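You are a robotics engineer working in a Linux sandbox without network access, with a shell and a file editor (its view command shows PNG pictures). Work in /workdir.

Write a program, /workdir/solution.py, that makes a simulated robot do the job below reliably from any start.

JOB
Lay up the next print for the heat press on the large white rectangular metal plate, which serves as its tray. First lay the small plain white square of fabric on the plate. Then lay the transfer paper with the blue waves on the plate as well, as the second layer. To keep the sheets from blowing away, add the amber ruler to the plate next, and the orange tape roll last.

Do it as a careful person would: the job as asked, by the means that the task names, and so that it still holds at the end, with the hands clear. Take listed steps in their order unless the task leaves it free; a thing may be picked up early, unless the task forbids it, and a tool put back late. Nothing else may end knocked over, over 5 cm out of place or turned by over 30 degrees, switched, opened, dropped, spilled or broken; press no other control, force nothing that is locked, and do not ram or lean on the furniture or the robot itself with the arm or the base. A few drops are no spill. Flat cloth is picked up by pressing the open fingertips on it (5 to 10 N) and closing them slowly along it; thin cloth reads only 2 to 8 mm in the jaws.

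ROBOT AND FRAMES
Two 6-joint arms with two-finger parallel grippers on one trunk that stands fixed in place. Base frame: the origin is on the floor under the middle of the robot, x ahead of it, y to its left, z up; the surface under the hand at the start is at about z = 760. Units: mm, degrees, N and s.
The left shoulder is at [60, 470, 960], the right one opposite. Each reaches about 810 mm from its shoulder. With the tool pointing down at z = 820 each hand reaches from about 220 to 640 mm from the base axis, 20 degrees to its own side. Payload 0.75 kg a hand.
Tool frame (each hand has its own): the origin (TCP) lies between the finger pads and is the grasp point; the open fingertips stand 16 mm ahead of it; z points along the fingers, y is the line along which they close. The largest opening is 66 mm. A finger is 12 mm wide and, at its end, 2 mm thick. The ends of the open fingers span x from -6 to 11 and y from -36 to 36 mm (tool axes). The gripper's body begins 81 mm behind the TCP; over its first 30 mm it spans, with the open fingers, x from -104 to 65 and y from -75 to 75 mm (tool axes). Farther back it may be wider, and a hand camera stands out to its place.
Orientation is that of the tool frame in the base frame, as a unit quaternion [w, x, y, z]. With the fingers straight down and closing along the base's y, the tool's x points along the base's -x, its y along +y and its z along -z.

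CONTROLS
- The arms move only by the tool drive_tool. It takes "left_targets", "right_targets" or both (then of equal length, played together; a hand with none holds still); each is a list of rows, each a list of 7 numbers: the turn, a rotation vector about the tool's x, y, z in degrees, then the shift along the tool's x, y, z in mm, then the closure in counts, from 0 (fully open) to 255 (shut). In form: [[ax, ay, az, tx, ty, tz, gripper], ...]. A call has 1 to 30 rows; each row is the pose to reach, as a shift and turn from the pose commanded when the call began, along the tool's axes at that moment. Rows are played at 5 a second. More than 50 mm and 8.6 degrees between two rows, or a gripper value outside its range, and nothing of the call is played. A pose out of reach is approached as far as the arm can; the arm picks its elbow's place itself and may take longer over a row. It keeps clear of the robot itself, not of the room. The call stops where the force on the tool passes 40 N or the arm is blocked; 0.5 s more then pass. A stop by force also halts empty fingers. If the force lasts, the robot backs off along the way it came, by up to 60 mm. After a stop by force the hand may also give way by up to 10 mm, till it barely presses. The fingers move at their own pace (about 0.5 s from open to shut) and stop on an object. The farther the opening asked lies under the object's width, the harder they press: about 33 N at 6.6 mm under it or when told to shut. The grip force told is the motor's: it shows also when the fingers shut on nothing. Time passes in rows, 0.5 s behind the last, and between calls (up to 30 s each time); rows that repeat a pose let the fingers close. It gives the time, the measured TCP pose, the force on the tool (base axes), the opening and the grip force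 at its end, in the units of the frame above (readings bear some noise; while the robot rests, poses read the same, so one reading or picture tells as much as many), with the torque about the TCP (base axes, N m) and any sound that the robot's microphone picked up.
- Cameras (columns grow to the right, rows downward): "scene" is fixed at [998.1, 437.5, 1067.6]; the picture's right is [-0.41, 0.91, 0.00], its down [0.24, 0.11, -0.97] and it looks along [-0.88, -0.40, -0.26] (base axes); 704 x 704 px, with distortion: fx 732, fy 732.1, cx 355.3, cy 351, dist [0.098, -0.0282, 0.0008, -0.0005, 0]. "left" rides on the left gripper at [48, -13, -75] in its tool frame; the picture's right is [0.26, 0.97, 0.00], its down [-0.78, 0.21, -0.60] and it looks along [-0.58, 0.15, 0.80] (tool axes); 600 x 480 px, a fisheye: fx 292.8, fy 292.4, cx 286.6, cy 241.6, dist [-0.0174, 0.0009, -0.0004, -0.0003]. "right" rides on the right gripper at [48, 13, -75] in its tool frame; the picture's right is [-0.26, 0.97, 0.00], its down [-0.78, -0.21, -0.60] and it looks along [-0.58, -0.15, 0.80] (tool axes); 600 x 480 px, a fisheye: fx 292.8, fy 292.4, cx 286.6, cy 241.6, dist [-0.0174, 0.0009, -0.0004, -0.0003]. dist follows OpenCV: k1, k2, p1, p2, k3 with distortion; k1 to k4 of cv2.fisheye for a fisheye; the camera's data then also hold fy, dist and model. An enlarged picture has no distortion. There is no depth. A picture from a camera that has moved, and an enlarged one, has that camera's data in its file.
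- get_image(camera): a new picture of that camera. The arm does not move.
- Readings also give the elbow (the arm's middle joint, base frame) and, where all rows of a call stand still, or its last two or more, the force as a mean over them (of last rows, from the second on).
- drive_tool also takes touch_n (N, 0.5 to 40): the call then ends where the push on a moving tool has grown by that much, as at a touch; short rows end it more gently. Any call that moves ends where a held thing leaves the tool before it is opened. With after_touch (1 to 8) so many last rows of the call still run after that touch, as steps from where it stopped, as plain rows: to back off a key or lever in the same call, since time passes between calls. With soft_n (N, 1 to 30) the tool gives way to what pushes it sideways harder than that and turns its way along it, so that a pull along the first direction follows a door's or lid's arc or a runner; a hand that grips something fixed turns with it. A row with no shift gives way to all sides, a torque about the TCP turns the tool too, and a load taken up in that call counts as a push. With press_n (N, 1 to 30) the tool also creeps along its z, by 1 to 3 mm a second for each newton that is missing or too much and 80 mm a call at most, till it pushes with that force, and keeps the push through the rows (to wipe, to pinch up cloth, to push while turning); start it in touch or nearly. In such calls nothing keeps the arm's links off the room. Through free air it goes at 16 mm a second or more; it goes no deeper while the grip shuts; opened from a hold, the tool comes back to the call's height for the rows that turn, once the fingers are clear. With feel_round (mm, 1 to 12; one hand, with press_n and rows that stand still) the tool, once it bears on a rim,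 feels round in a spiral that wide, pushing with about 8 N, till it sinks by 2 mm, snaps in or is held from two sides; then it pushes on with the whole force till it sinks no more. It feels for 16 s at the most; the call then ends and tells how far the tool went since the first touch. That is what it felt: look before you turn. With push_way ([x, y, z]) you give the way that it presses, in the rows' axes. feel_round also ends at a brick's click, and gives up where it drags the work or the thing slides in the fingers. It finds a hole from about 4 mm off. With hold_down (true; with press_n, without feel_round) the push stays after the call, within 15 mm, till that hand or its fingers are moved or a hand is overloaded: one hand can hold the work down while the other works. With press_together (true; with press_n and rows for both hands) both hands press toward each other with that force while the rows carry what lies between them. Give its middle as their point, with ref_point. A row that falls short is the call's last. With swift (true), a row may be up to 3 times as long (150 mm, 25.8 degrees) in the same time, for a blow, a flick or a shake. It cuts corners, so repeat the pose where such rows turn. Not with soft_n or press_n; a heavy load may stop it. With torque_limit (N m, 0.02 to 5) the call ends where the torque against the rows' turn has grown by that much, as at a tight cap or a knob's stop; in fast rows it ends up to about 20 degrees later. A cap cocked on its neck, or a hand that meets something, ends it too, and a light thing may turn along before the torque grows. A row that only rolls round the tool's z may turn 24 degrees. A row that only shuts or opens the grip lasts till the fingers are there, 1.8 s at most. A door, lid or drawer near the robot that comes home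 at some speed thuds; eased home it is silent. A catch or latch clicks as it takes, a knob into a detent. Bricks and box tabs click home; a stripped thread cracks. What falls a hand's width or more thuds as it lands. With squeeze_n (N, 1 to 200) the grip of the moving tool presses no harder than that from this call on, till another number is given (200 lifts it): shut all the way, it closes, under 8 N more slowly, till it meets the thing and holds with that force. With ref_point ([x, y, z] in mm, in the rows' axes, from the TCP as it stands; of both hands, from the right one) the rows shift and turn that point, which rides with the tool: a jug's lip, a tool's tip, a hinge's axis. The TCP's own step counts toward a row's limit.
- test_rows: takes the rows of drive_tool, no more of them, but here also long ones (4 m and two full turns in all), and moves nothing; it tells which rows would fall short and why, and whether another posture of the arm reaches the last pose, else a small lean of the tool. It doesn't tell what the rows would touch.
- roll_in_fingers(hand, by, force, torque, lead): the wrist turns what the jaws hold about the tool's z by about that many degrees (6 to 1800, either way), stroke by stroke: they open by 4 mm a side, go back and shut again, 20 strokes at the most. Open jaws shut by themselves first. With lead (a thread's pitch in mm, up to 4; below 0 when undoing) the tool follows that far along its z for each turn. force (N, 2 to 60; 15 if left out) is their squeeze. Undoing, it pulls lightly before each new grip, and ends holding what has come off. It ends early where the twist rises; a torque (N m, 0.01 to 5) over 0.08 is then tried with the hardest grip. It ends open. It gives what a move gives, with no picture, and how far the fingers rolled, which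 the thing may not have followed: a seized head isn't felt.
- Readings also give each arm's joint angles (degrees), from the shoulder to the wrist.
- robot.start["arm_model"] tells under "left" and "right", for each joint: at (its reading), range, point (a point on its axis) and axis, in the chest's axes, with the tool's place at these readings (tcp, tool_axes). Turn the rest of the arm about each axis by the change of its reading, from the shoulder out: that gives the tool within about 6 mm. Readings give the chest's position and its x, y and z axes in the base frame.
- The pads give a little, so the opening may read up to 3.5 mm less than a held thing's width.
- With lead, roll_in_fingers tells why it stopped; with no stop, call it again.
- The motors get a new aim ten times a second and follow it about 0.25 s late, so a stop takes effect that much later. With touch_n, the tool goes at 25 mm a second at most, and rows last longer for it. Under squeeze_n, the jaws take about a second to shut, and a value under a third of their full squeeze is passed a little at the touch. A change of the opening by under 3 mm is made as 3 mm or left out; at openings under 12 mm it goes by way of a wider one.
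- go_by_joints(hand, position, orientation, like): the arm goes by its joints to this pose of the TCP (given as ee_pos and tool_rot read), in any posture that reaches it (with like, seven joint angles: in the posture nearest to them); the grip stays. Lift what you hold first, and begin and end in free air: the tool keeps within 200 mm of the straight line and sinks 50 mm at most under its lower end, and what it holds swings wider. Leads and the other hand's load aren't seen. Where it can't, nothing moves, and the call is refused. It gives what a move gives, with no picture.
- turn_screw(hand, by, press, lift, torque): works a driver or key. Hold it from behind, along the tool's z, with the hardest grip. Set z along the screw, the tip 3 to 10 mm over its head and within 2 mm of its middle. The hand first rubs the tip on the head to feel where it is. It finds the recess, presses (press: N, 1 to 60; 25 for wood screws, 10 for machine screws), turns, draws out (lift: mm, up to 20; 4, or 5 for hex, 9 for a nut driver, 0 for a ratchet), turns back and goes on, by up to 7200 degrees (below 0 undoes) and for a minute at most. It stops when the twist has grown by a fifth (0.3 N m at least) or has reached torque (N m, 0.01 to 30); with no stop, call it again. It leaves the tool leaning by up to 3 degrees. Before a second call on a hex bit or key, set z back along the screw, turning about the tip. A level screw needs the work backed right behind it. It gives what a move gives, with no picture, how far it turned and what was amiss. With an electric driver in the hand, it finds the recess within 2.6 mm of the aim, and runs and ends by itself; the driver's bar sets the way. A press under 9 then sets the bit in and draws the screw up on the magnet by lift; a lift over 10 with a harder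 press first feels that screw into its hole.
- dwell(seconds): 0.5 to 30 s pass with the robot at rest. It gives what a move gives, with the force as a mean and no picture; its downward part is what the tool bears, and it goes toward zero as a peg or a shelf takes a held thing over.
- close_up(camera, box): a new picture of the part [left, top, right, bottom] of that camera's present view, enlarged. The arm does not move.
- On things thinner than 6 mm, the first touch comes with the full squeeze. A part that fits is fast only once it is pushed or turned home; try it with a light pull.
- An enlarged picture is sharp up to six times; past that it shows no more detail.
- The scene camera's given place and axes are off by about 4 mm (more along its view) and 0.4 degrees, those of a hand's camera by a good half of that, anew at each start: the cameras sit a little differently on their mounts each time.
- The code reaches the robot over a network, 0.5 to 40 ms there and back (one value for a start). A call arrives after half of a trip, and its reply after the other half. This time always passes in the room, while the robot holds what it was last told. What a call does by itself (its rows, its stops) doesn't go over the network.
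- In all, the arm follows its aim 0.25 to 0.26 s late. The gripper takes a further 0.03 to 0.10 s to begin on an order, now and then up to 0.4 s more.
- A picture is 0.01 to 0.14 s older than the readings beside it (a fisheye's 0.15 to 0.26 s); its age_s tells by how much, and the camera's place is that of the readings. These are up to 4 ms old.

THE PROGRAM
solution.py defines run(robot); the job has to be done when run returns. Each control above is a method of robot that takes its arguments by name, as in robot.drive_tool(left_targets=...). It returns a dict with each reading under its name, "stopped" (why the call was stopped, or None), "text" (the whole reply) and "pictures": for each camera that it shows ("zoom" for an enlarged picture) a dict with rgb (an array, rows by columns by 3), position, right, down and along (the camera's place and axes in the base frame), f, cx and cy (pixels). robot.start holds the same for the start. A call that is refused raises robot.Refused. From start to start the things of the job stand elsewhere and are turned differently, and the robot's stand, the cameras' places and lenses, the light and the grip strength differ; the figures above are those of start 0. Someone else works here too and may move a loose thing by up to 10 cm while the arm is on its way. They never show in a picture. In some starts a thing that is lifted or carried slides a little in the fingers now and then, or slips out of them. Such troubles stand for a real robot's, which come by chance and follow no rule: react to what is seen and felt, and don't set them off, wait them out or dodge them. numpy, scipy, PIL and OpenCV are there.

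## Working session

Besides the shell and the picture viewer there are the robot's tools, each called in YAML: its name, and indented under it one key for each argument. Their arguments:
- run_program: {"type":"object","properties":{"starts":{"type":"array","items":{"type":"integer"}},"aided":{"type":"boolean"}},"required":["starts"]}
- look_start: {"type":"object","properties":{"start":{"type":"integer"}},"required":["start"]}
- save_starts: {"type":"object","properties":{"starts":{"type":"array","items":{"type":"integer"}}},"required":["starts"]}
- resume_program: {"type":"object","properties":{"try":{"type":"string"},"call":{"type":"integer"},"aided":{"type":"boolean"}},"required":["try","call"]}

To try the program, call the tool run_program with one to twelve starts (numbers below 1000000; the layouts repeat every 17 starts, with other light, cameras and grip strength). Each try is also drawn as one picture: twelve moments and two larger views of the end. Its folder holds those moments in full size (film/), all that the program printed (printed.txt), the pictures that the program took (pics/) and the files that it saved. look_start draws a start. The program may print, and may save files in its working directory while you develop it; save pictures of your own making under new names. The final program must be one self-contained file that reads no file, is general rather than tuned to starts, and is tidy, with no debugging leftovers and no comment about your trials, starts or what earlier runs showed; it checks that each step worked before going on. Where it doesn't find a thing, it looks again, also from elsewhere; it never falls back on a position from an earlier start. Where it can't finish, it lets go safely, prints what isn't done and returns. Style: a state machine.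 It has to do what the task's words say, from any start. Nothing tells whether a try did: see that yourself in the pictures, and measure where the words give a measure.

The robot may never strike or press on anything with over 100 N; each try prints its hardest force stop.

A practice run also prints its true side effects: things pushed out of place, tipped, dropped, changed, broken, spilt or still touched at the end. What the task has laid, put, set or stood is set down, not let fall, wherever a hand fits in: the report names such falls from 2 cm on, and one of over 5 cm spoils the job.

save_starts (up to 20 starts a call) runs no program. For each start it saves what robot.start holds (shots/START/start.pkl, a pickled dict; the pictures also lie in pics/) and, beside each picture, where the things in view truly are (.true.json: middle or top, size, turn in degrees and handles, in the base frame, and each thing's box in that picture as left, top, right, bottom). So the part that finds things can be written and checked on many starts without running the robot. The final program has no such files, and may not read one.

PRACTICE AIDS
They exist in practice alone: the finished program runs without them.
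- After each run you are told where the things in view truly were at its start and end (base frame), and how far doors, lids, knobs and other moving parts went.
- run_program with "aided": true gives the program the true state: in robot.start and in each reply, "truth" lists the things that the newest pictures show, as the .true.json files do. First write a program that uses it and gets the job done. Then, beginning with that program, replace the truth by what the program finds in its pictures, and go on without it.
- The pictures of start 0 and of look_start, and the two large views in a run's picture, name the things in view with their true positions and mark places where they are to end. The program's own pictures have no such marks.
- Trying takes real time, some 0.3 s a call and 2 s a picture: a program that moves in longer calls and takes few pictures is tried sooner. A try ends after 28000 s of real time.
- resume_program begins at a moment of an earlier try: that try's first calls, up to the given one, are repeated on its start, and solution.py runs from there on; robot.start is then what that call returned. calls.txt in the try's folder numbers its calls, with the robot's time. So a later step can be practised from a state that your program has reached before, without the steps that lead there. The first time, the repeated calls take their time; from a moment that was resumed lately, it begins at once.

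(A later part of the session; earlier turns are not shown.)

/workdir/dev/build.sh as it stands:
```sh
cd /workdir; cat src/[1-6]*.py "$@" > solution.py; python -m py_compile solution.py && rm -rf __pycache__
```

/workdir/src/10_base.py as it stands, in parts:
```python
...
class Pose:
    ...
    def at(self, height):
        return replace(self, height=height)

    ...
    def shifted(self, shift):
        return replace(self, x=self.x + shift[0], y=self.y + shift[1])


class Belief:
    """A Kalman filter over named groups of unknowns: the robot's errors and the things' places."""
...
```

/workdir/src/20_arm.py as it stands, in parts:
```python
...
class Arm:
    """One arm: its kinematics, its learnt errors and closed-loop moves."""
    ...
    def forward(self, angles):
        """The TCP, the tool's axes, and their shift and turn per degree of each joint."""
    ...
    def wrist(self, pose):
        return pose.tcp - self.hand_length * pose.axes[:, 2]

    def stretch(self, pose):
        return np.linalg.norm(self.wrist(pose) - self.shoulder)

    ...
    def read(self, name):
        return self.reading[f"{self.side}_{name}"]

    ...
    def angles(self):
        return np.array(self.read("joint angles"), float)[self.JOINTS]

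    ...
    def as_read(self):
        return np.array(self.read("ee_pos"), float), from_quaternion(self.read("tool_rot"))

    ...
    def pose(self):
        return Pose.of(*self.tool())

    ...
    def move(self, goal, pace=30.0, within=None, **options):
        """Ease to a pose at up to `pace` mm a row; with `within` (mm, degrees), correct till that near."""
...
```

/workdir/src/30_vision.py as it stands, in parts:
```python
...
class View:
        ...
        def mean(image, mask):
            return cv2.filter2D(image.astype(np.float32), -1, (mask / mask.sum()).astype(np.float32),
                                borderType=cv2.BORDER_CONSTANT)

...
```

```bash
cd /workdir && cat > solution.py <<'E'
import numpy as np
def run(robot):
    def tr(tag,r):
        T={t['name']:t for t in r.get('truth') or []}
        s=''
        for n in ('amber ruler','heat tape roll'):
            if n in T: s+=' | %s %s z%s tilt %s'%(n[:5],np.round(T[n]['centre'][:2]),[round(z-760) for z in T[n]['foot_top_z']],T[n].get('tilt'))
        print(tag,np.round(r['left_ee_pos'],1),r['left_force'],r.get('sound',''),s)
    def look(tag): tr(tag,robot.close_up(camera='scene',box=[150,430,400,630]))
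    look('start')
    for i in range(7):
        r=robot.drive_tool(left_targets=[[0,0,0,0,0,1.2,255],[0,0,0,0,0,2.4,255]]); tr('down',r) if i==0 else 0; look('down%d'%i)
    r=robot.drive_tool(left_targets=[[0,0,0,0,0,-5,255],[0,0,0,0,0,-10,255]]); look('eased')
    r=robot.drive_tool(left_targets=[[0,0,0,0,0,0,160]]*4); look('open')
    r=robot.drive_tool(left_targets=[[0,0,0,0,0,-10*k,160] for k in range(1,6)]); look('up')
E
```

```text
(no output)
```

resume_program:
  try: "010_start2"
  call: 124
  aided: true

```text
start 2: the program crashed; ended at 222 s after 1 calls; force stops 4, the hardest at 40 N; side effects: heat tape is still touched; heat tape does not stay where it was left; blank patch does not stay where it was left; picture: runs/011_start2/film.png
truly, at the start (base frame, mm): blank fabric patch middle [490.0, -90.0, 761.0], its own corners [[447.0, -48.0, 761.0], [453.0, -138.0, 761.0], [533.0, -132.0, 761.0], [527.0, -42.0, 761.0]], 100% lying open; blank photo plate middle [512.0, 50.0, 761.0], turned -90.0 degrees; wave transfer middle [370.0, -90.0, 760.0], its own corners [[325.0, -36.0, 760.0], [316.0, -136.0, 760.0], [415.0, -144.0, 760.0], [424.0, -45.0, 760.0]], 100% lying open; amber ruler middle [582.0, 220.0, 761.0], turned -90.0 degrees; heat tape roll middle [489.0, 180.0, 766.0], turned 37.0 degrees; lint roller middle [685.0, 110.0, 786.0], turned -86.0 degrees; flower transfer middle [620.0, 470.0, 760.0], its own corners [[565.0, 514.0, 760.0], [576.0, 415.0, 760.0], [675.0, 425.0, 760.0], [665.0, 525.0, 760.0]], 100% lying open; sticky roll middle [688.0, 56.0, 786.0], turned to 0.0 degrees (shut 0.0, open 360.0)
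truly, at the end (base frame, mm): blank fabric patch middle [509.0, 44.0, 763.0], its own corners [[479.0, -8.0, 762.0], [563.0, 21.0, 765.0], [537.0, 94.0, 762.0], [467.0, 69.0, 762.0]], 100% lying open; blank photo plate middle [512.0, 50.0, 761.0], turned -90.0 degrees; wave transfer middle [468.0, -39.0, 763.0], its own corners [[411.0, -4.0, 764.0], [430.0, -96.0, 760.0], [527.0, -77.0, 760.0], [504.0, 20.0, 764.0]], 99% lying open; amber ruler middle [510.0, 95.0, 764.0], turned 0.0 degrees; heat tape roll middle [513.0, 38.0, 778.0], turned -26.0 degrees; sticky roll middle [688.0, 56.0, 786.0], turned to 0.0 degrees (shut 0.0, open 360.0); lint roller middle [685.0, 110.0, 786.0], turned -86.0 degrees
truly, parts that move: sticky roll turns from 0 (shut) to 360 (open) degrees: 0 at the start, 0 to 0 on the way, 0 at the end
Traceback (most recent call last):
  File "solution.py", line 10, in run
    look('start')
    ~~~~^^^^^^^^^
  File "solution.py", line 9, in look
    def look(tag): tr(tag,robot.close_up(camera='scene',box=[150,430,400,630]))
                   ~~^^^^^^^^^^^^^^^^^^^^^^^^^^^^^^^^^^^^^^^^^^^^^^^^^^^^^^^^^^
  File "solution.py", line 8, in tr
    print(tag,np.round(r['left_ee_pos'],1),r['left_force'],r.get('sound',''),s)
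                       ~^^^^^^^^^^^^^^^
KeyError: 'left_ee_pos'
```

```bash
cd /workdir && cat > solution.py <<'E'
import numpy as np
def run(robot):
    def tr(tag,r,m):
        T={t['name']:t for t in r.get('truth') or []}
        s=''
        for n in ('amber ruler','heat tape roll'):
            if n in T: s+=' | %s %s z%s tilt %s'%(n[:5],np.round(T[n]['centre'][:2]),[round(z-760) for z in T[n]['foot_top_z']],T[n].get('tilt'))
        f=T.get('blank fabric patch')
        if f: s+=' | fab %s'%np.round(np.mean(f['own_corners'],0),1)
        print(tag,m['t'],np.round(m['left_ee_pos'],1),m['left_force'],s)
    def look(tag,m): tr(tag,robot.close_up(camera='scene',box=[150,430,400,630]),m)
    look('start',robot.start)
    for i in range(2): look('wait',robot.dwell(seconds=5))
    for i in range(7):
        look('down%d'%i,robot.drive_tool(left_targets=[[0,0,0,0,0,1.2,255],[0,0,0,0,0,2.4,255]]))
    look('eased',robot.drive_tool(left_targets=[[0,0,0,0,0,-5,255],[0,0,0,0,0,-10,255]]))
    look('open',robot.drive_tool(left_targets=[[0,0,0,0,0,0,160]]*4))
    look('up',robot.drive_tool(left_targets=[[0,0,0,0,0,-10*k,160] for k in range(1,6)]))
    for i in range(3): look('wait',robot.dwell(seconds=5))
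E
```

```text
(no output)
```

resume_program:
  try: "010_start2"
  call: 124
  aided: true

```text
start 2: the program ran to its end; ended at 261 s after 31 calls; force stops 0; side effects: none; picture: runs/012_start2/film.png
truly, at the start (base frame, mm): blank fabric patch middle [490.0, -90.0, 761.0], its own corners [[447.0, -48.0, 761.0], [453.0, -138.0, 761.0], [533.0, -132.0, 761.0], [527.0, -42.0, 761.0]], 100% lying open; blank photo plate middle [512.0, 50.0, 761.0], turned -90.0 degrees; wave transfer middle [370.0, -90.0, 760.0], its own corners [[325.0, -36.0, 760.0], [316.0, -136.0, 760.0], [415.0, -144.0, 760.0], [424.0, -45.0, 760.0]], 100% lying open; amber ruler middle [582.0, 220.0, 761.0], turned -90.0 degrees; heat tape roll middle [489.0, 180.0, 766.0], turned 37.0 degrees; lint roller middle [685.0, 110.0, 786.0], turned -86.0 degrees; flower transfer middle [620.0, 470.0, 760.0], its own corners [[565.0, 514.0, 760.0], [576.0, 415.0, 760.0], [675.0, 425.0, 760.0], [665.0, 525.0, 760.0]], 100% lying open; sticky roll middle [688.0, 56.0, 786.0], turned to 0.0 degrees (shut 0.0, open 360.0)
truly, at the end (base frame, mm): blank fabric patch middle [502.0, 42.0, 762.0], its own corners [[470.0, -7.0, 762.0], [554.0, 14.0, 762.0], [535.0, 91.0, 762.0], [462.0, 62.0, 762.0]], 100% lying open; blank photo plate middle [512.0, 50.0, 761.0], turned -90.0 degrees; wave transfer middle [459.0, -38.0, 763.0], its own corners [[404.0, 0.0, 764.0], [418.0, -93.0, 760.0], [516.0, -78.0, 760.0], [498.0, 20.0, 764.0]], 100% lying open; amber ruler middle [510.0, 91.0, 764.0], turned -2.0 degrees; heat tape roll middle [508.0, 35.0, 770.0], turned -30.0 degrees; sticky roll middle [688.0, 56.0, 786.0], turned to 0.0 degrees (shut 0.0, open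 360.0); lint roller middle [685.0, 110.0, 786.0], turned -86.0 degrees
truly, parts that move: sticky roll turns from 0 (shut) to 360 (open) degrees: 0 at the start, 0 to 0 on the way, 0 at the end
start 222.1 [474.9  43.1 787.3] [3.2, -2.4, 3.8]  | amber [510.  95.] z[1, 6] tilt 2 | heat  [513.  38.] z[11, 24] tilt 1 | fab [511.5  44.  762.8]
wait 227.7 [473.6  43.  785.5] [0.5, 1.0, 2.6]  | amber [510.  95.] z[1, 6] tilt 2 | heat  [512.  38.] z[9, 22] tilt 1 | fab [511.2  42.8 762.8]
wait 233.2 [472.9  43.1 783.9] [-2.2, 3.0, 3.0]  | amber [510.  95.] z[1, 6] tilt 2 | heat  [511.  38.] z[7, 21] tilt 1 | fab [511.2  42.2 762.8]
down0 234.3 [473.4  42.8 782.7] [-2.0, 2.9, 3.6]  | amber [510.  95.] z[1, 6] tilt 2 | heat  [511.  38.] z[6, 20] tilt 1 | fab [511.2  42.  762.8]
down1 235.3 [472.1  42.6 779.4] [-4.6, 5.6, 4.0]  | amber [510.  94.] z[2, 6] tilt 1 | heat  [510.  37.] z[3, 18] tilt 2 | fab [511.2  41.2 762.5]
down2 236.3 [472.8  41.6 778.9] [7.7, -5.7, 6.1]  | amber [510.  94.] z[1, 6] tilt 1 | heat  [511.  36.] z[2, 18] tilt 2 | fab [511.5  41.  762.8]
down3 237.2 [472.8  41.5 778.7] [-5.1, 6.1, 6.7]  | amber [510.  94.] z[1, 6] tilt 1 | heat  [511.  36.] z[2, 18] tilt 2 | fab [511.5  41.  762.8]
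down4 238.2 [473.5  41.1 778.6] [-13.9, 13.8, 8.3]  | amber [511.  93.] z[1, 7] tilt 1 | heat  [511.  36.] z[2, 19] tilt 2 | fab [511.8  40.2 762.8]
down5 239.2 [474.   40.3 778.6] [-9.4, 9.0, 9.9]  | amber [511.  92.] z[1, 7] tilt 1 | heat  [512.  35.] z[2, 19] tilt 2 | fab [512.5  39.2 762.8]
down6 240.2 [474.4  39.8 778.6] [-15.9, 17.5, 11.5]  | amber [512.  92.] z[1, 7] tilt 1 | heat  [512.  35.] z[2, 19] tilt 3 | fab [512.8  39.2 762.8]
eased 241.2 [474.3  39.8 778.6] [-6.3, 5.5, 4.5]  | amber [512.  92.] z[1, 6] tilt 1 | heat  [512.  35.] z[2, 19] tilt 3 | fab [512.8  39.  762.8]
open 242.7 [474.1  39.9 778.4] [5.3, -4.3, 4.9]  | amber [510.  90.] z[2, 6] tilt 1 | heat  [511.  34.] z[1, 19] tilt 3 | fab [508.5  37.8 762. ]
up 244.3 [469.4  51.3 802.5] [-2.1, 2.7, -7.6]  | amber [510.  91.] z[2, 6] tilt 1 | heat  [508.  35.] z[1, 19] tilt 3 | fab [505.2  40.  762. ]
wait 249.9 [470.4  51.3 805.1] [6.2, -6.2, -6.0]  | amber [510.  91.] z[2, 6] tilt 1 | heat  [508.  35.] z[1, 19] tilt 3 | fab [505.2  40.  762. ]
wait 255.4 [470.8  51.1 807.2] [7.1, -7.1, -5.0]  | amber [510.  91.] z[2, 6] tilt 1 | heat  [508.  35.] z[1, 19] tilt 3 | fab [505.2  40.  762. ]
wait 261.0 [471.5  51.  808.9] [7.6, -6.2, -5.3]  | amber [510.  91.] z[2, 6] tilt 1 | heat  [508.  35.] z[1, 19] tilt 3 | fab [505.2  40.  762. ]
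```

```bash
cd /workdir && cat runs/012_start2/printed.txt | cut -c1-200; ls runs/012_start2/pics | head -40
```

```text
start 222.1 [474.9  43.1 787.3] [3.2, -2.4, 3.8]  | amber [510.  95.] z[1, 6] tilt 2 | heat  [513.  38.] z[11, 24] tilt 1 | fab [511.5  44.  762.8]
wait 227.7 [473.6  43.  785.5] [0.5, 1.0, 2.6]  | amber [510.  95.] z[1, 6] tilt 2 | heat  [512.  38.] z[9, 22] tilt 1 | fab [511.2  42.8 762.8]
wait 233.2 [472.9  43.1 783.9] [-2.2, 3.0, 3.0]  | amber [510.  95.] z[1, 6] tilt 2 | heat  [511.  38.] z[7, 21] tilt 1 | fab [511.2  42.2 762.8]
down0 234.3 [473.4  42.8 782.7] [-2.0, 2.9, 3.6]  | amber [510.  95.] z[1, 6] tilt 2 | heat  [511.  38.] z[6, 20] tilt 1 | fab [511.2  42.  762.8]
down1 235.3 [472.1  42.6 779.4] [-4.6, 5.6, 4.0]  | amber [510.  94.] z[2, 6] tilt 1 | heat  [510.  37.] z[3, 18] tilt 2 | fab [511.2  41.2 762.5]
down2 236.3 [472.8  41.6 778.9] [7.7, -5.7, 6.1]  | amber [510.  94.] z[1, 6] tilt 1 | heat  [511.  36.] z[2, 18] tilt 2 | fab [511.5  41.  762.8]
down3 237.2 [472.8  41.5 778.7] [-5.1, 6.1, 6.7]  | amber [510.  94.] z[1, 6] tilt 1 | heat  [511.  36.] z[2, 18] tilt 2 | fab [511.5  41.  762.8]
down4 238.2 [473.5  41.1 778.6] [-13.9, 13.8, 8.3]  | amber [511.  93.] z[1, 7] tilt 1 | heat  [511.  36.] z[2, 19] tilt 2 | fab [511.8  40.2 762.8]
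down5 239.2 [474.   40.3 778.6] [-9.4, 9.0, 9.9]  | amber [511.  92.] z[1, 7] tilt 1 | heat  [512.  35.] z[2, 19] tilt 2 | fab [512.5  39.2 762.8]
down6 240.2 [474.4  39.8 778.6] [-15.9, 17.5, 11.5]  | amber [512.  92.] z[1, 7] tilt 1 | heat  [512.  35.] z[2, 19] tilt 3 | fab [512.8  39.2 762.8]
eased 241.2 [474.3  39.8 778.6] [-6.3, 5.5, 4.5]  | amber [512.  92.] z[1, 6] tilt 1 | heat  [512.  35.] z[2, 19] tilt 3 | fab [512.8  39.  762.8]
open 242.7 [474.1  39.9 778.4] [5.3, -4.3, 4.9]  | amber [510.  90.] z[2, 6] tilt 1 | heat  [511.  34.] z[1, 19] tilt 3 | fab [508.5  37.8 762. ]
up 244.3 [469.4  51.3 802.5] [-2.1, 2.7, -7.6]  | amber [510.  91.] z[2, 6] tilt 1 | heat  [508.  35.] z[1, 19] tilt 3 | fab [505.2  40.  762. ]
wait 249.9 [470.4  51.3 805.1] [6.2, -6.2, -6.0]  | amber [510.  91.] z[2, 6] tilt 1 | heat  [508.  35.] z[1, 19] tilt 3 | fab [505.2  40.  762. ]
wait 255.4 [470.8  51.1 807.2] [7.1, -7.1, -5.0]  | amber [510.  91.] z[2, 6] tilt 1 | heat  [508.  35.] z[1, 19] tilt 3 | fab [505.2  40.  762. ]
wait 261.0 [471.5  51.  808.9] [7.6, -6.2, -5.3]  | amber [510.  91.] z[2, 6] tilt 1 | heat  [508.  35.] z[1, 19] tilt 3 | fab [505.2  40.  762. ]
155_zoom.json
155_zoom.png
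157_zoom.json
157_zoom.png
160_zoom.json
160_zoom.png
162_zoom.json
162_zoom.png
164_zoom.json
164_zoom.png
166_zoom.json
166_zoom.png
168_zoom.json
168_zoom.png
170_zoom.json
170_zoom.png
172_zoom.json
172_zoom.png
174_zoom.json
174_zoom.png
176_zoom.json
176_zoom.png
178_zoom.json
178_zoom.png
180_zoom.json
180_zoom.png
183_zoom.json
183_zoom.png
185_zoom.json
185_zoom.png
187_zoom.json
187_zoom.png
```

```bash
cd /workdir && python - <<'E'
import pickle,cv2,numpy as np
rows=[]
for s,calls in ((4,('c24','c32')),(2,('c30','c41'))):
    st,REC=pickle.load(open(f'runs/010_start{s}/log.pkl','rb'))
    for tag,cam,rd,pic,tr in REC:
        if tag in calls:
            im=pic['rgb'].astype(float)
            if tag in('c32','c41'):
                im=cv2.resize(im[0:240,150:450],(600,480),interpolation=cv2.INTER_CUBIC); im=np.clip((im-170)*3,0,255)
            rows.append(im.astype(np.uint8))
cv2.imwrite('dev/m.png',np.vstack([np.hstack(rows[:2]),np.hstack(rows[2:])])[...,::-1])
E
```

```text
(no output)
```

View /workdir/dev/m.png

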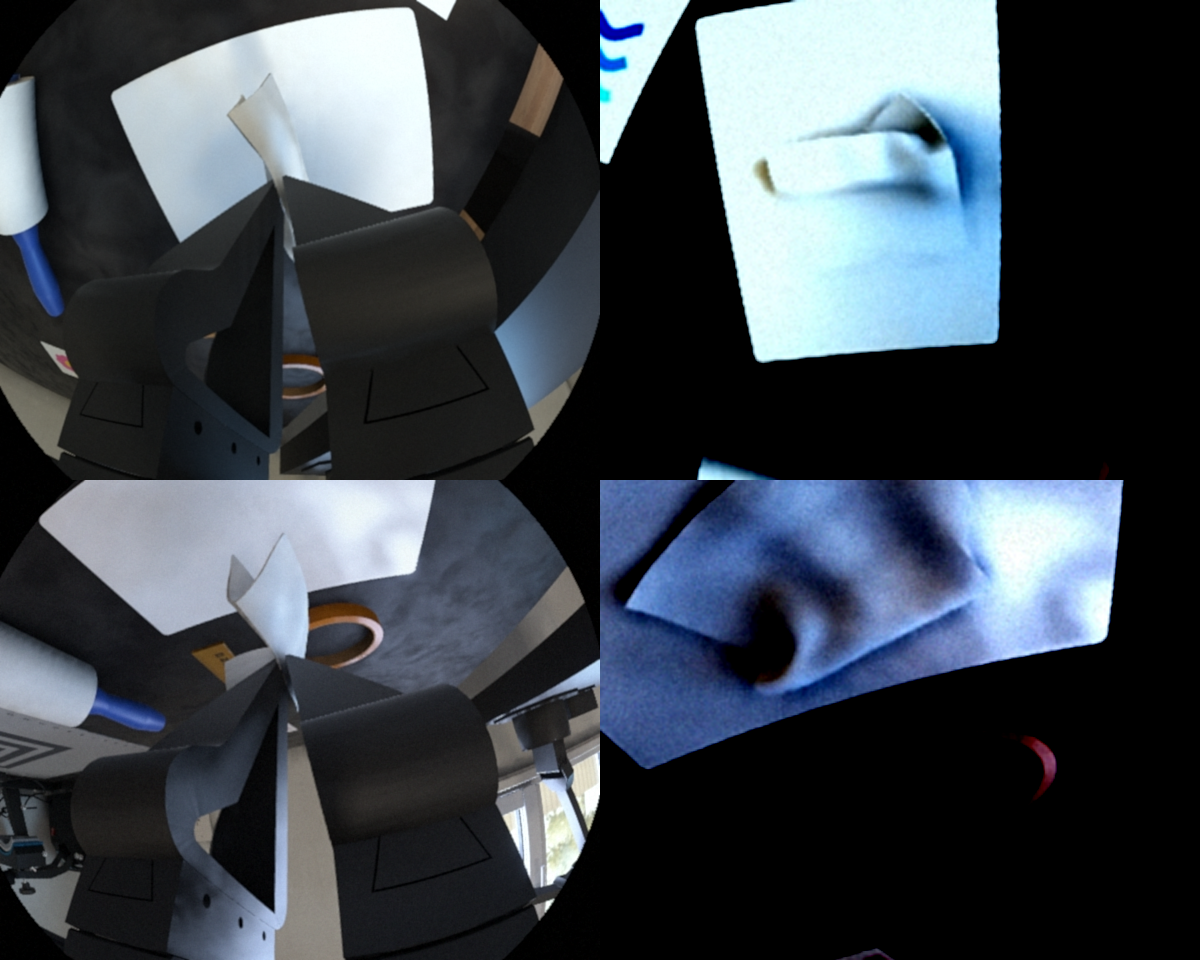

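```bash
cd /workdir && sh dev/build.sh && cat > dev/an7.py <<'E'
import sys,pickle,glob,numpy as np
sys.path.insert(0,'.')
import solution as S
class R: pass
for f in sorted(glob.glob('runs/*/log.pkl')):
    try: st,REC=pickle.load(open(f,'rb'))
    except Exception: continue
    r=R(); r.start=st; b=S.Belief()
    if not isinstance(st,dict) or 'arm_model' not in st: continue
    arms={h:S.Arm(r,h,b) for h in('left','right')}
    o=''
    for h,a in arms.items():
        T=[]
        for rec in REC:
            try: rd=rec[2]
            except Exception: continue
            if not isinstance(rd,dict) or h+'_force' not in rd: continue
            a.reading=rd
            if a.pose.height<12: continue
            J=a.forward(a.angles)[2]
            T.append(np.degrees(J[:3]).T@np.array(rd[h+'_force'])/1000+J[3:].T@np.array(rd[h+'_wrist_torque']))
        if T: o+=' %s n%d %s'%(h[0],len(T),np.round(np.percentile(np.abs(T),95,axis=0),2)[:4])
    print(f[5:17],o)
a=arms['left']; print(np.linalg.norm(a.point[2]-a.point[1]),np.linalg.norm(a.point[4]-a.point[2]),a.hand_length)
E
python dev/an7.py
```

```text
005_start0/l 
005_start17/ 
008_start15/  l n16 [0.8  2.5  6.06 0.4 ] r n16 [0.84 2.63 6.75 0.38]
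008_start2/l  l n16 [0.95 3.9  7.25 0.33] r n16 [1.84 3.93 7.46 0.46]
008_start3/l  l n15 [0.98 1.23 5.12 0.21] r n15 [1.66 3.93 6.72 0.31]
008_start9/l  l n16 [0.68 3.83 7.83 0.37] r n16 [0.89 3.35 6.98 0.23]
009_start0/l  l n14 [1.13 2.94 6.68 0.25] r n14 [1.66 1.94 5.74 0.19]
009_start15/  l n14 [1.27 1.94 6.2  0.34] r n14 [1.37 2.76 6.91 0.29]
009_start2/l  l n14 [0.98 2.11 6.14 0.28] r n14 [1.21 2.71 6.95 0.31]
009_start9/l  l n14 [1.41 2.94 7.24 0.34] r n14 [0.92 2.6  7.18 0.28]
010_start0/l  l n28 [0.36 2.73 6.42 0.25] r n25 [1.08 3.19 6.16 0.18]
010_start2/l  l n26 [0.86 3.79 7.25 0.39] r n26 [3.28 3.19 5.17 0.31]
010_start3/l  l n27 [1.55 3.42 6.41 0.36] r n32 [0.34 0.45 2.48 0.18]
010_start4/l  l n25 [0.46 4.19 7.5  0.2 ] r n22 [0.37 3.71 6.33 0.3 ]
305.81160867436023 300.0590775164117 199.7185269322804
```

```bash
cd /workdir && cat > dev/an8.py <<'E'
import sys,pickle,glob,numpy as np
sys.path.insert(0,'.')
import solution as S
class R: pass
D=[]
for f in sorted(glob.glob('runs/*/log.pkl')):
    try: st,REC=pickle.load(open(f,'rb'))
    except Exception: continue
    r=R(); r.start=st; b=S.Belief()
    if not isinstance(st,dict) or 'arm_model' not in st: continue
    arms={h:S.Arm(r,h,b) for h in('left','right')}
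    for h,a in arms.items():
        for rec in REC:
            try: rd=rec[2]
            except Exception: continue
            if not isinstance(rd,dict) or h+'_force' not in rd or rec[1]!=h: continue
            a.reading=rd
            tcp,ax=a.as_read(); s=np.linalg.norm(tcp-a.hand_length*ax[:,2]-a.shoulder)
            D.append((s,np.linalg.norm(rd[h+'_force']),a.angles[2]))
D=np.array(D)
for lo in (200,300,400,450,500,530,550,570,580,590,600):
    hi={200:300,300:400,400:450,450:500,500:530,530:550,550:570,570:580,580:590,590:600,600:650}[lo]
    m=(D[:,0]>=lo)&(D[:,0]<hi)
    if m.any(): print(lo,hi,m.sum(),np.round(np.percentile(D[m,1],[50,90,100]),1),np.round(D[m,2].mean()))
E
python dev/an8.py; grep -h STOP runs/010_*/out.txt | cut -c1-120; grep -B1 -A1 -h STOP runs/010_start0/out.txt | cut -c1-150
```

```text
200 300 8 [ 9.9 14.2 14.9] 135.0
300 400 40 [13.9 15.5 16.8] 118.0
400 450 24 [ 9.8 16.4 18.6] 102.0
450 500 45 [16.9 20.4 23.5] 85.0
500 530 20 [20.4 22.9 24.4] 74.0
530 550 17 [21.2 26.2 26.6] 63.0
550 570 30 [24.5 28.8 32.8] 58.0
570 580 17 [22.7 30.8 32.7] 48.0
580 590 24 [28.2 33.3 36.9] 42.0
590 600 7 [31.9 32.7 33.1] 34.0
600 650 1 [31.6 31.6 31.6] 23.0
 71    STOP stopped in row 13 (left hand): the held thing left the tool; the commanded pose is now the measured one
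 33    STOP stopped in row 3 (right hand): the force on the tool passed its limit at 40 N (the readings are from after t
 38    STOP stopped in row 4 (right hand): the force on the tool passed its limit at 40 N (the readings are from after t
 40    STOP stopped in row 4 (right hand): the force on the tool passed its limit at 40 N (the readings are from after t
 42    STOP stopped in row 4 (right hand): the force on the tool passed its limit at 40 N (the readings are from after t
 70 GRASP -> CARRY 
 71    STOP stopped in row 13 (left hand): the held thing left the tool; the commanded pose is now the measured one
 71    move l (325.2 164.3 h25.0 y374.2 l10.0 r0.00) err 95.8 66.1 h1.3 y-61.4 r1.20 w0.0
```

```bash
cd /workdir && cat > dev/e8.py <<'E'


import pickle
def run(robot):
    st=pickle.load(open('/workdir/runs/010_start2/log.pkl','rb'))[0]
    class P:
        start={**st,**robot.start}
        def __getattr__(s,n): return getattr(robot,n)
    a=Arm(P(),'right',Belief()); a.opening=28
    def rep(tag,r):
        p=a.pose; print(tag,'STOP '+r[:17] if r else 'ok','h%.0f st%.0f'%(p.height,a.stretch(p)),np.round(a.angles[1:3],1),a.read('force'),'%.0f'%np.linalg.norm(a.read('force')),flush=True)
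    rep('start',None); home=a.pose
    def inward(p,d): 
        v=(a.shoulder-a.wrist(p))[:2]; return p.shifted(d*v/np.linalg.norm(v))
    for pace in (15,15,6,6,3):
        rep('up pace%d'%pace,a.move(home.at(70),pace=pace))
        if a.pose.height>55: rep('  down',a.move(home.at(20),pace=pace))
    for pace in (30,10,4):
        for d in (20,40,60,100):
            rep('in %d pace%d'%(d,pace),a.move(inward(home.at(70),d),pace=pace))
        for d in (60,40,20,0):
            rep('out %d pace%d'%(d,pace),a.move(inward(home.at(70),d),pace=pace))
    p=inward(home.at(100),100)
    try:
        from scipy.spatial.transform import Rotation as Ro
        q=Ro.from_matrix(p.axes).as_quat()
        a.reading=robot.go_by_joints(hand='right',position=p.tcp.tolist(),orientation=[q[3],*q[:3]]); rep('joints',a.reading['stopped'])
    except Exception as e: print(e)
E
sh dev/build.sh dev/e8.py
```

```text
(no output)
```

resume_program:
  try: "010_start2"
  call: 37

```text
start 2: the program ran to its end; ended at 163 s after 36 calls; force stops 3, the hardest at 40 N; side effects: none; picture: runs/013_start2/film.png
truly, at the start (base frame, mm): blank fabric patch middle [490.0, -90.0, 761.0], its own corners [[447.0, -48.0, 761.0], [453.0, -138.0, 761.0], [533.0, -132.0, 761.0], [527.0, -42.0, 761.0]], 100% lying open; blank photo plate middle [512.0, 50.0, 761.0], turned -90.0 degrees; wave transfer middle [370.0, -90.0, 760.0], its own corners [[325.0, -36.0, 760.0], [316.0, -136.0, 760.0], [415.0, -144.0, 760.0], [424.0, -45.0, 760.0]], 100% lying open; amber ruler middle [582.0, 220.0, 761.0], turned -90.0 degrees; heat tape roll middle [489.0, 180.0, 766.0], turned 37.0 degrees; lint roller middle [685.0, 110.0, 786.0], turned -86.0 degrees; flower transfer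 middle [620.0, 470.0, 760.0], its own corners [[565.0, 514.0, 760.0], [576.0, 415.0, 760.0], [675.0, 425.0, 760.0], [665.0, 525.0, 760.0]], 100% lying open; sticky roll middle [688.0, 56.0, 786.0], turned to 0.0 degrees (shut 0.0, open 360.0)
truly, at the end (base frame, mm): blank fabric patch middle [508.0, 52.0, 765.0], its own corners [[480.0, 0.0, 762.0], [561.0, 37.0, 767.0], [539.0, 97.0, 762.0], [475.0, 75.0, 762.0]], 93% lying open; blank photo plate middle [512.0, 50.0, 761.0], turned -90.0 degrees; wave transfer middle [370.0, -90.0, 760.0], its own corners [[325.0, -36.0, 760.0], [316.0, -136.0, 760.0], [415.0, -144.0, 760.0], [424.0, -45.0, 760.0]], 100% lying open; amber ruler middle [582.0, 220.0, 761.0], turned -90.0 degrees; heat tape roll middle [489.0, 180.0, 766.0], turned 37.0 degrees; sticky roll middle [688.0, 56.0, 786.0], turned to 0.0 degrees (shut 0.0, open 360.0); lint roller middle [685.0, 110.0, 786.0], turned -86.0 degrees; flower transfer middle [620.0, 470.0, 760.0], its own corners [[565.0, 514.0, 760.0], [576.0, 415.0, 760.0], [675.0, 425.0, 760.0], [665.0, 525.0, 760.0]], 100% lying open
truly, parts that move: sticky roll turns from 0 (shut) to 360 (open) degrees: 0 at the start, 0 to 0 on the way, 0 at the end
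start ok h15 st597 [70.3 31.3] [-4.2, -4.0, 1.3] 6
up pace15 ok h61 st596 [65.4 32. ] [-1.3, -0.1, -8.4] 9
  down ok h19 st598 [70.7 29.8] [6.0, 5.1, 1.5] 8
up pace15 ok h69 st598 [65.8 30. ] [6.4, 5.3, -7.5] 11
  down ok h19 st597 [70. 31.] [-11.0, -8.4, 5.4] 15
up pace6 STOP stopped in row 6  h32 st596 [68.4 31.8] [8.9, 6.6, 0.6] 11
up pace6 ok h69 st598 [66.  29.4] [29.4, 24.1, -4.5] 38
  down ok h10 st597 [70.6 31.1] [-24.7, -20.5, 4.9] 32
up pace3 ok h75 st597 [64.9 30.6] [19.8, 16.6, -6.2] 27
  down ok h20 st598 [70.5 29.8] [-24.6, -20.5, 4.6] 32
in 20 pace30 STOP stopped in row 3  h22 st592 [67.8 35.1] [-27.5, -22.4, 4.8] 36
in 40 pace30 ok h58 st559 [53.3 56.6] [24.4, 20.2, -6.0] 32
in 60 pace30 ok h71 st539 [47.5 65.8] [20.5, 16.9, -4.9] 27
in 100 pace30 ok h71 st496 [39.5 81.2] [18.2, 13.8, -6.5] 24
out 60 pace30 ok h69 st537 [47.4 66.5] [-19.2, -15.4, 1.6] 25
out 40 pace30 ok h70 st558 [51.8 57.3] [-21.5, -18.2, 1.1] 28
out 20 pace30 ok h69 st578 [57.6 46.2] [-24.3, -20.3, 2.5] 32
out 0 pace30 ok h67 st598 [66.1 29.6] [-28.2, -23.8, 1.0] 37
in 20 pace10 ok h71 st579 [58.  45.1] [28.0, 23.9, -4.4] 37
in 40 pace10 ok h71 st560 [52.2 56.4] [23.2, 20.5, -6.0] 32
in 60 pace10 ok h69 st537 [47.4 66.4] [20.3, 18.0, -5.4] 28
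in 100 pace10 ok h70 st496 [39.6 81.1] [16.9, 14.1, -4.7] 23
out 60 pace10 ok h68 st535 [47.1 67.1] [-19.1, -15.4, 2.1] 25
out 40 pace10 ok h67 st557 [52.2 57.2] [-22.6, -17.9, 1.9] 29
out 20 pace10 ok h68 st580 [58.4 44.7] [-24.8, -20.6, 2.3] 32
out 0 pace10 ok h65 st599 [67.  28.1] [7.6, 5.3, 4.1] 10
in 20 pace4 ok h60 st578 [58.2 46.6] [27.4, 22.3, -5.2] 36
in 40 pace4 ok h69 st556 [51.7 57.9] [23.1, 18.6, -5.8] 30
in 60 pace4 ok h70 st539 [47.6 65.8] [19.8, 17.6, -4.5] 27
in 100 pace4 ok h70 st497 [39.9 81. ] [17.6, 12.8, -5.9] 23
out 60 pace4 ok h67 st538 [47.5 66.2] [-19.4, -15.3, 2.5] 25
out 40 pace4 ok h68 st557 [52.  57.5] [-21.7, -17.0, 2.8] 28
out 20 pace4 ok h68 st578 [57.8 45.9] [-26.3, -19.9, 1.1] 33
out 0 pace4 ok h68 st598 [65.8 30.1] [-27.8, -22.8, 2.3] 36
joints ok h72 st501 [39.7 79.6] [18.1, 14.3, -5.1] 24
```

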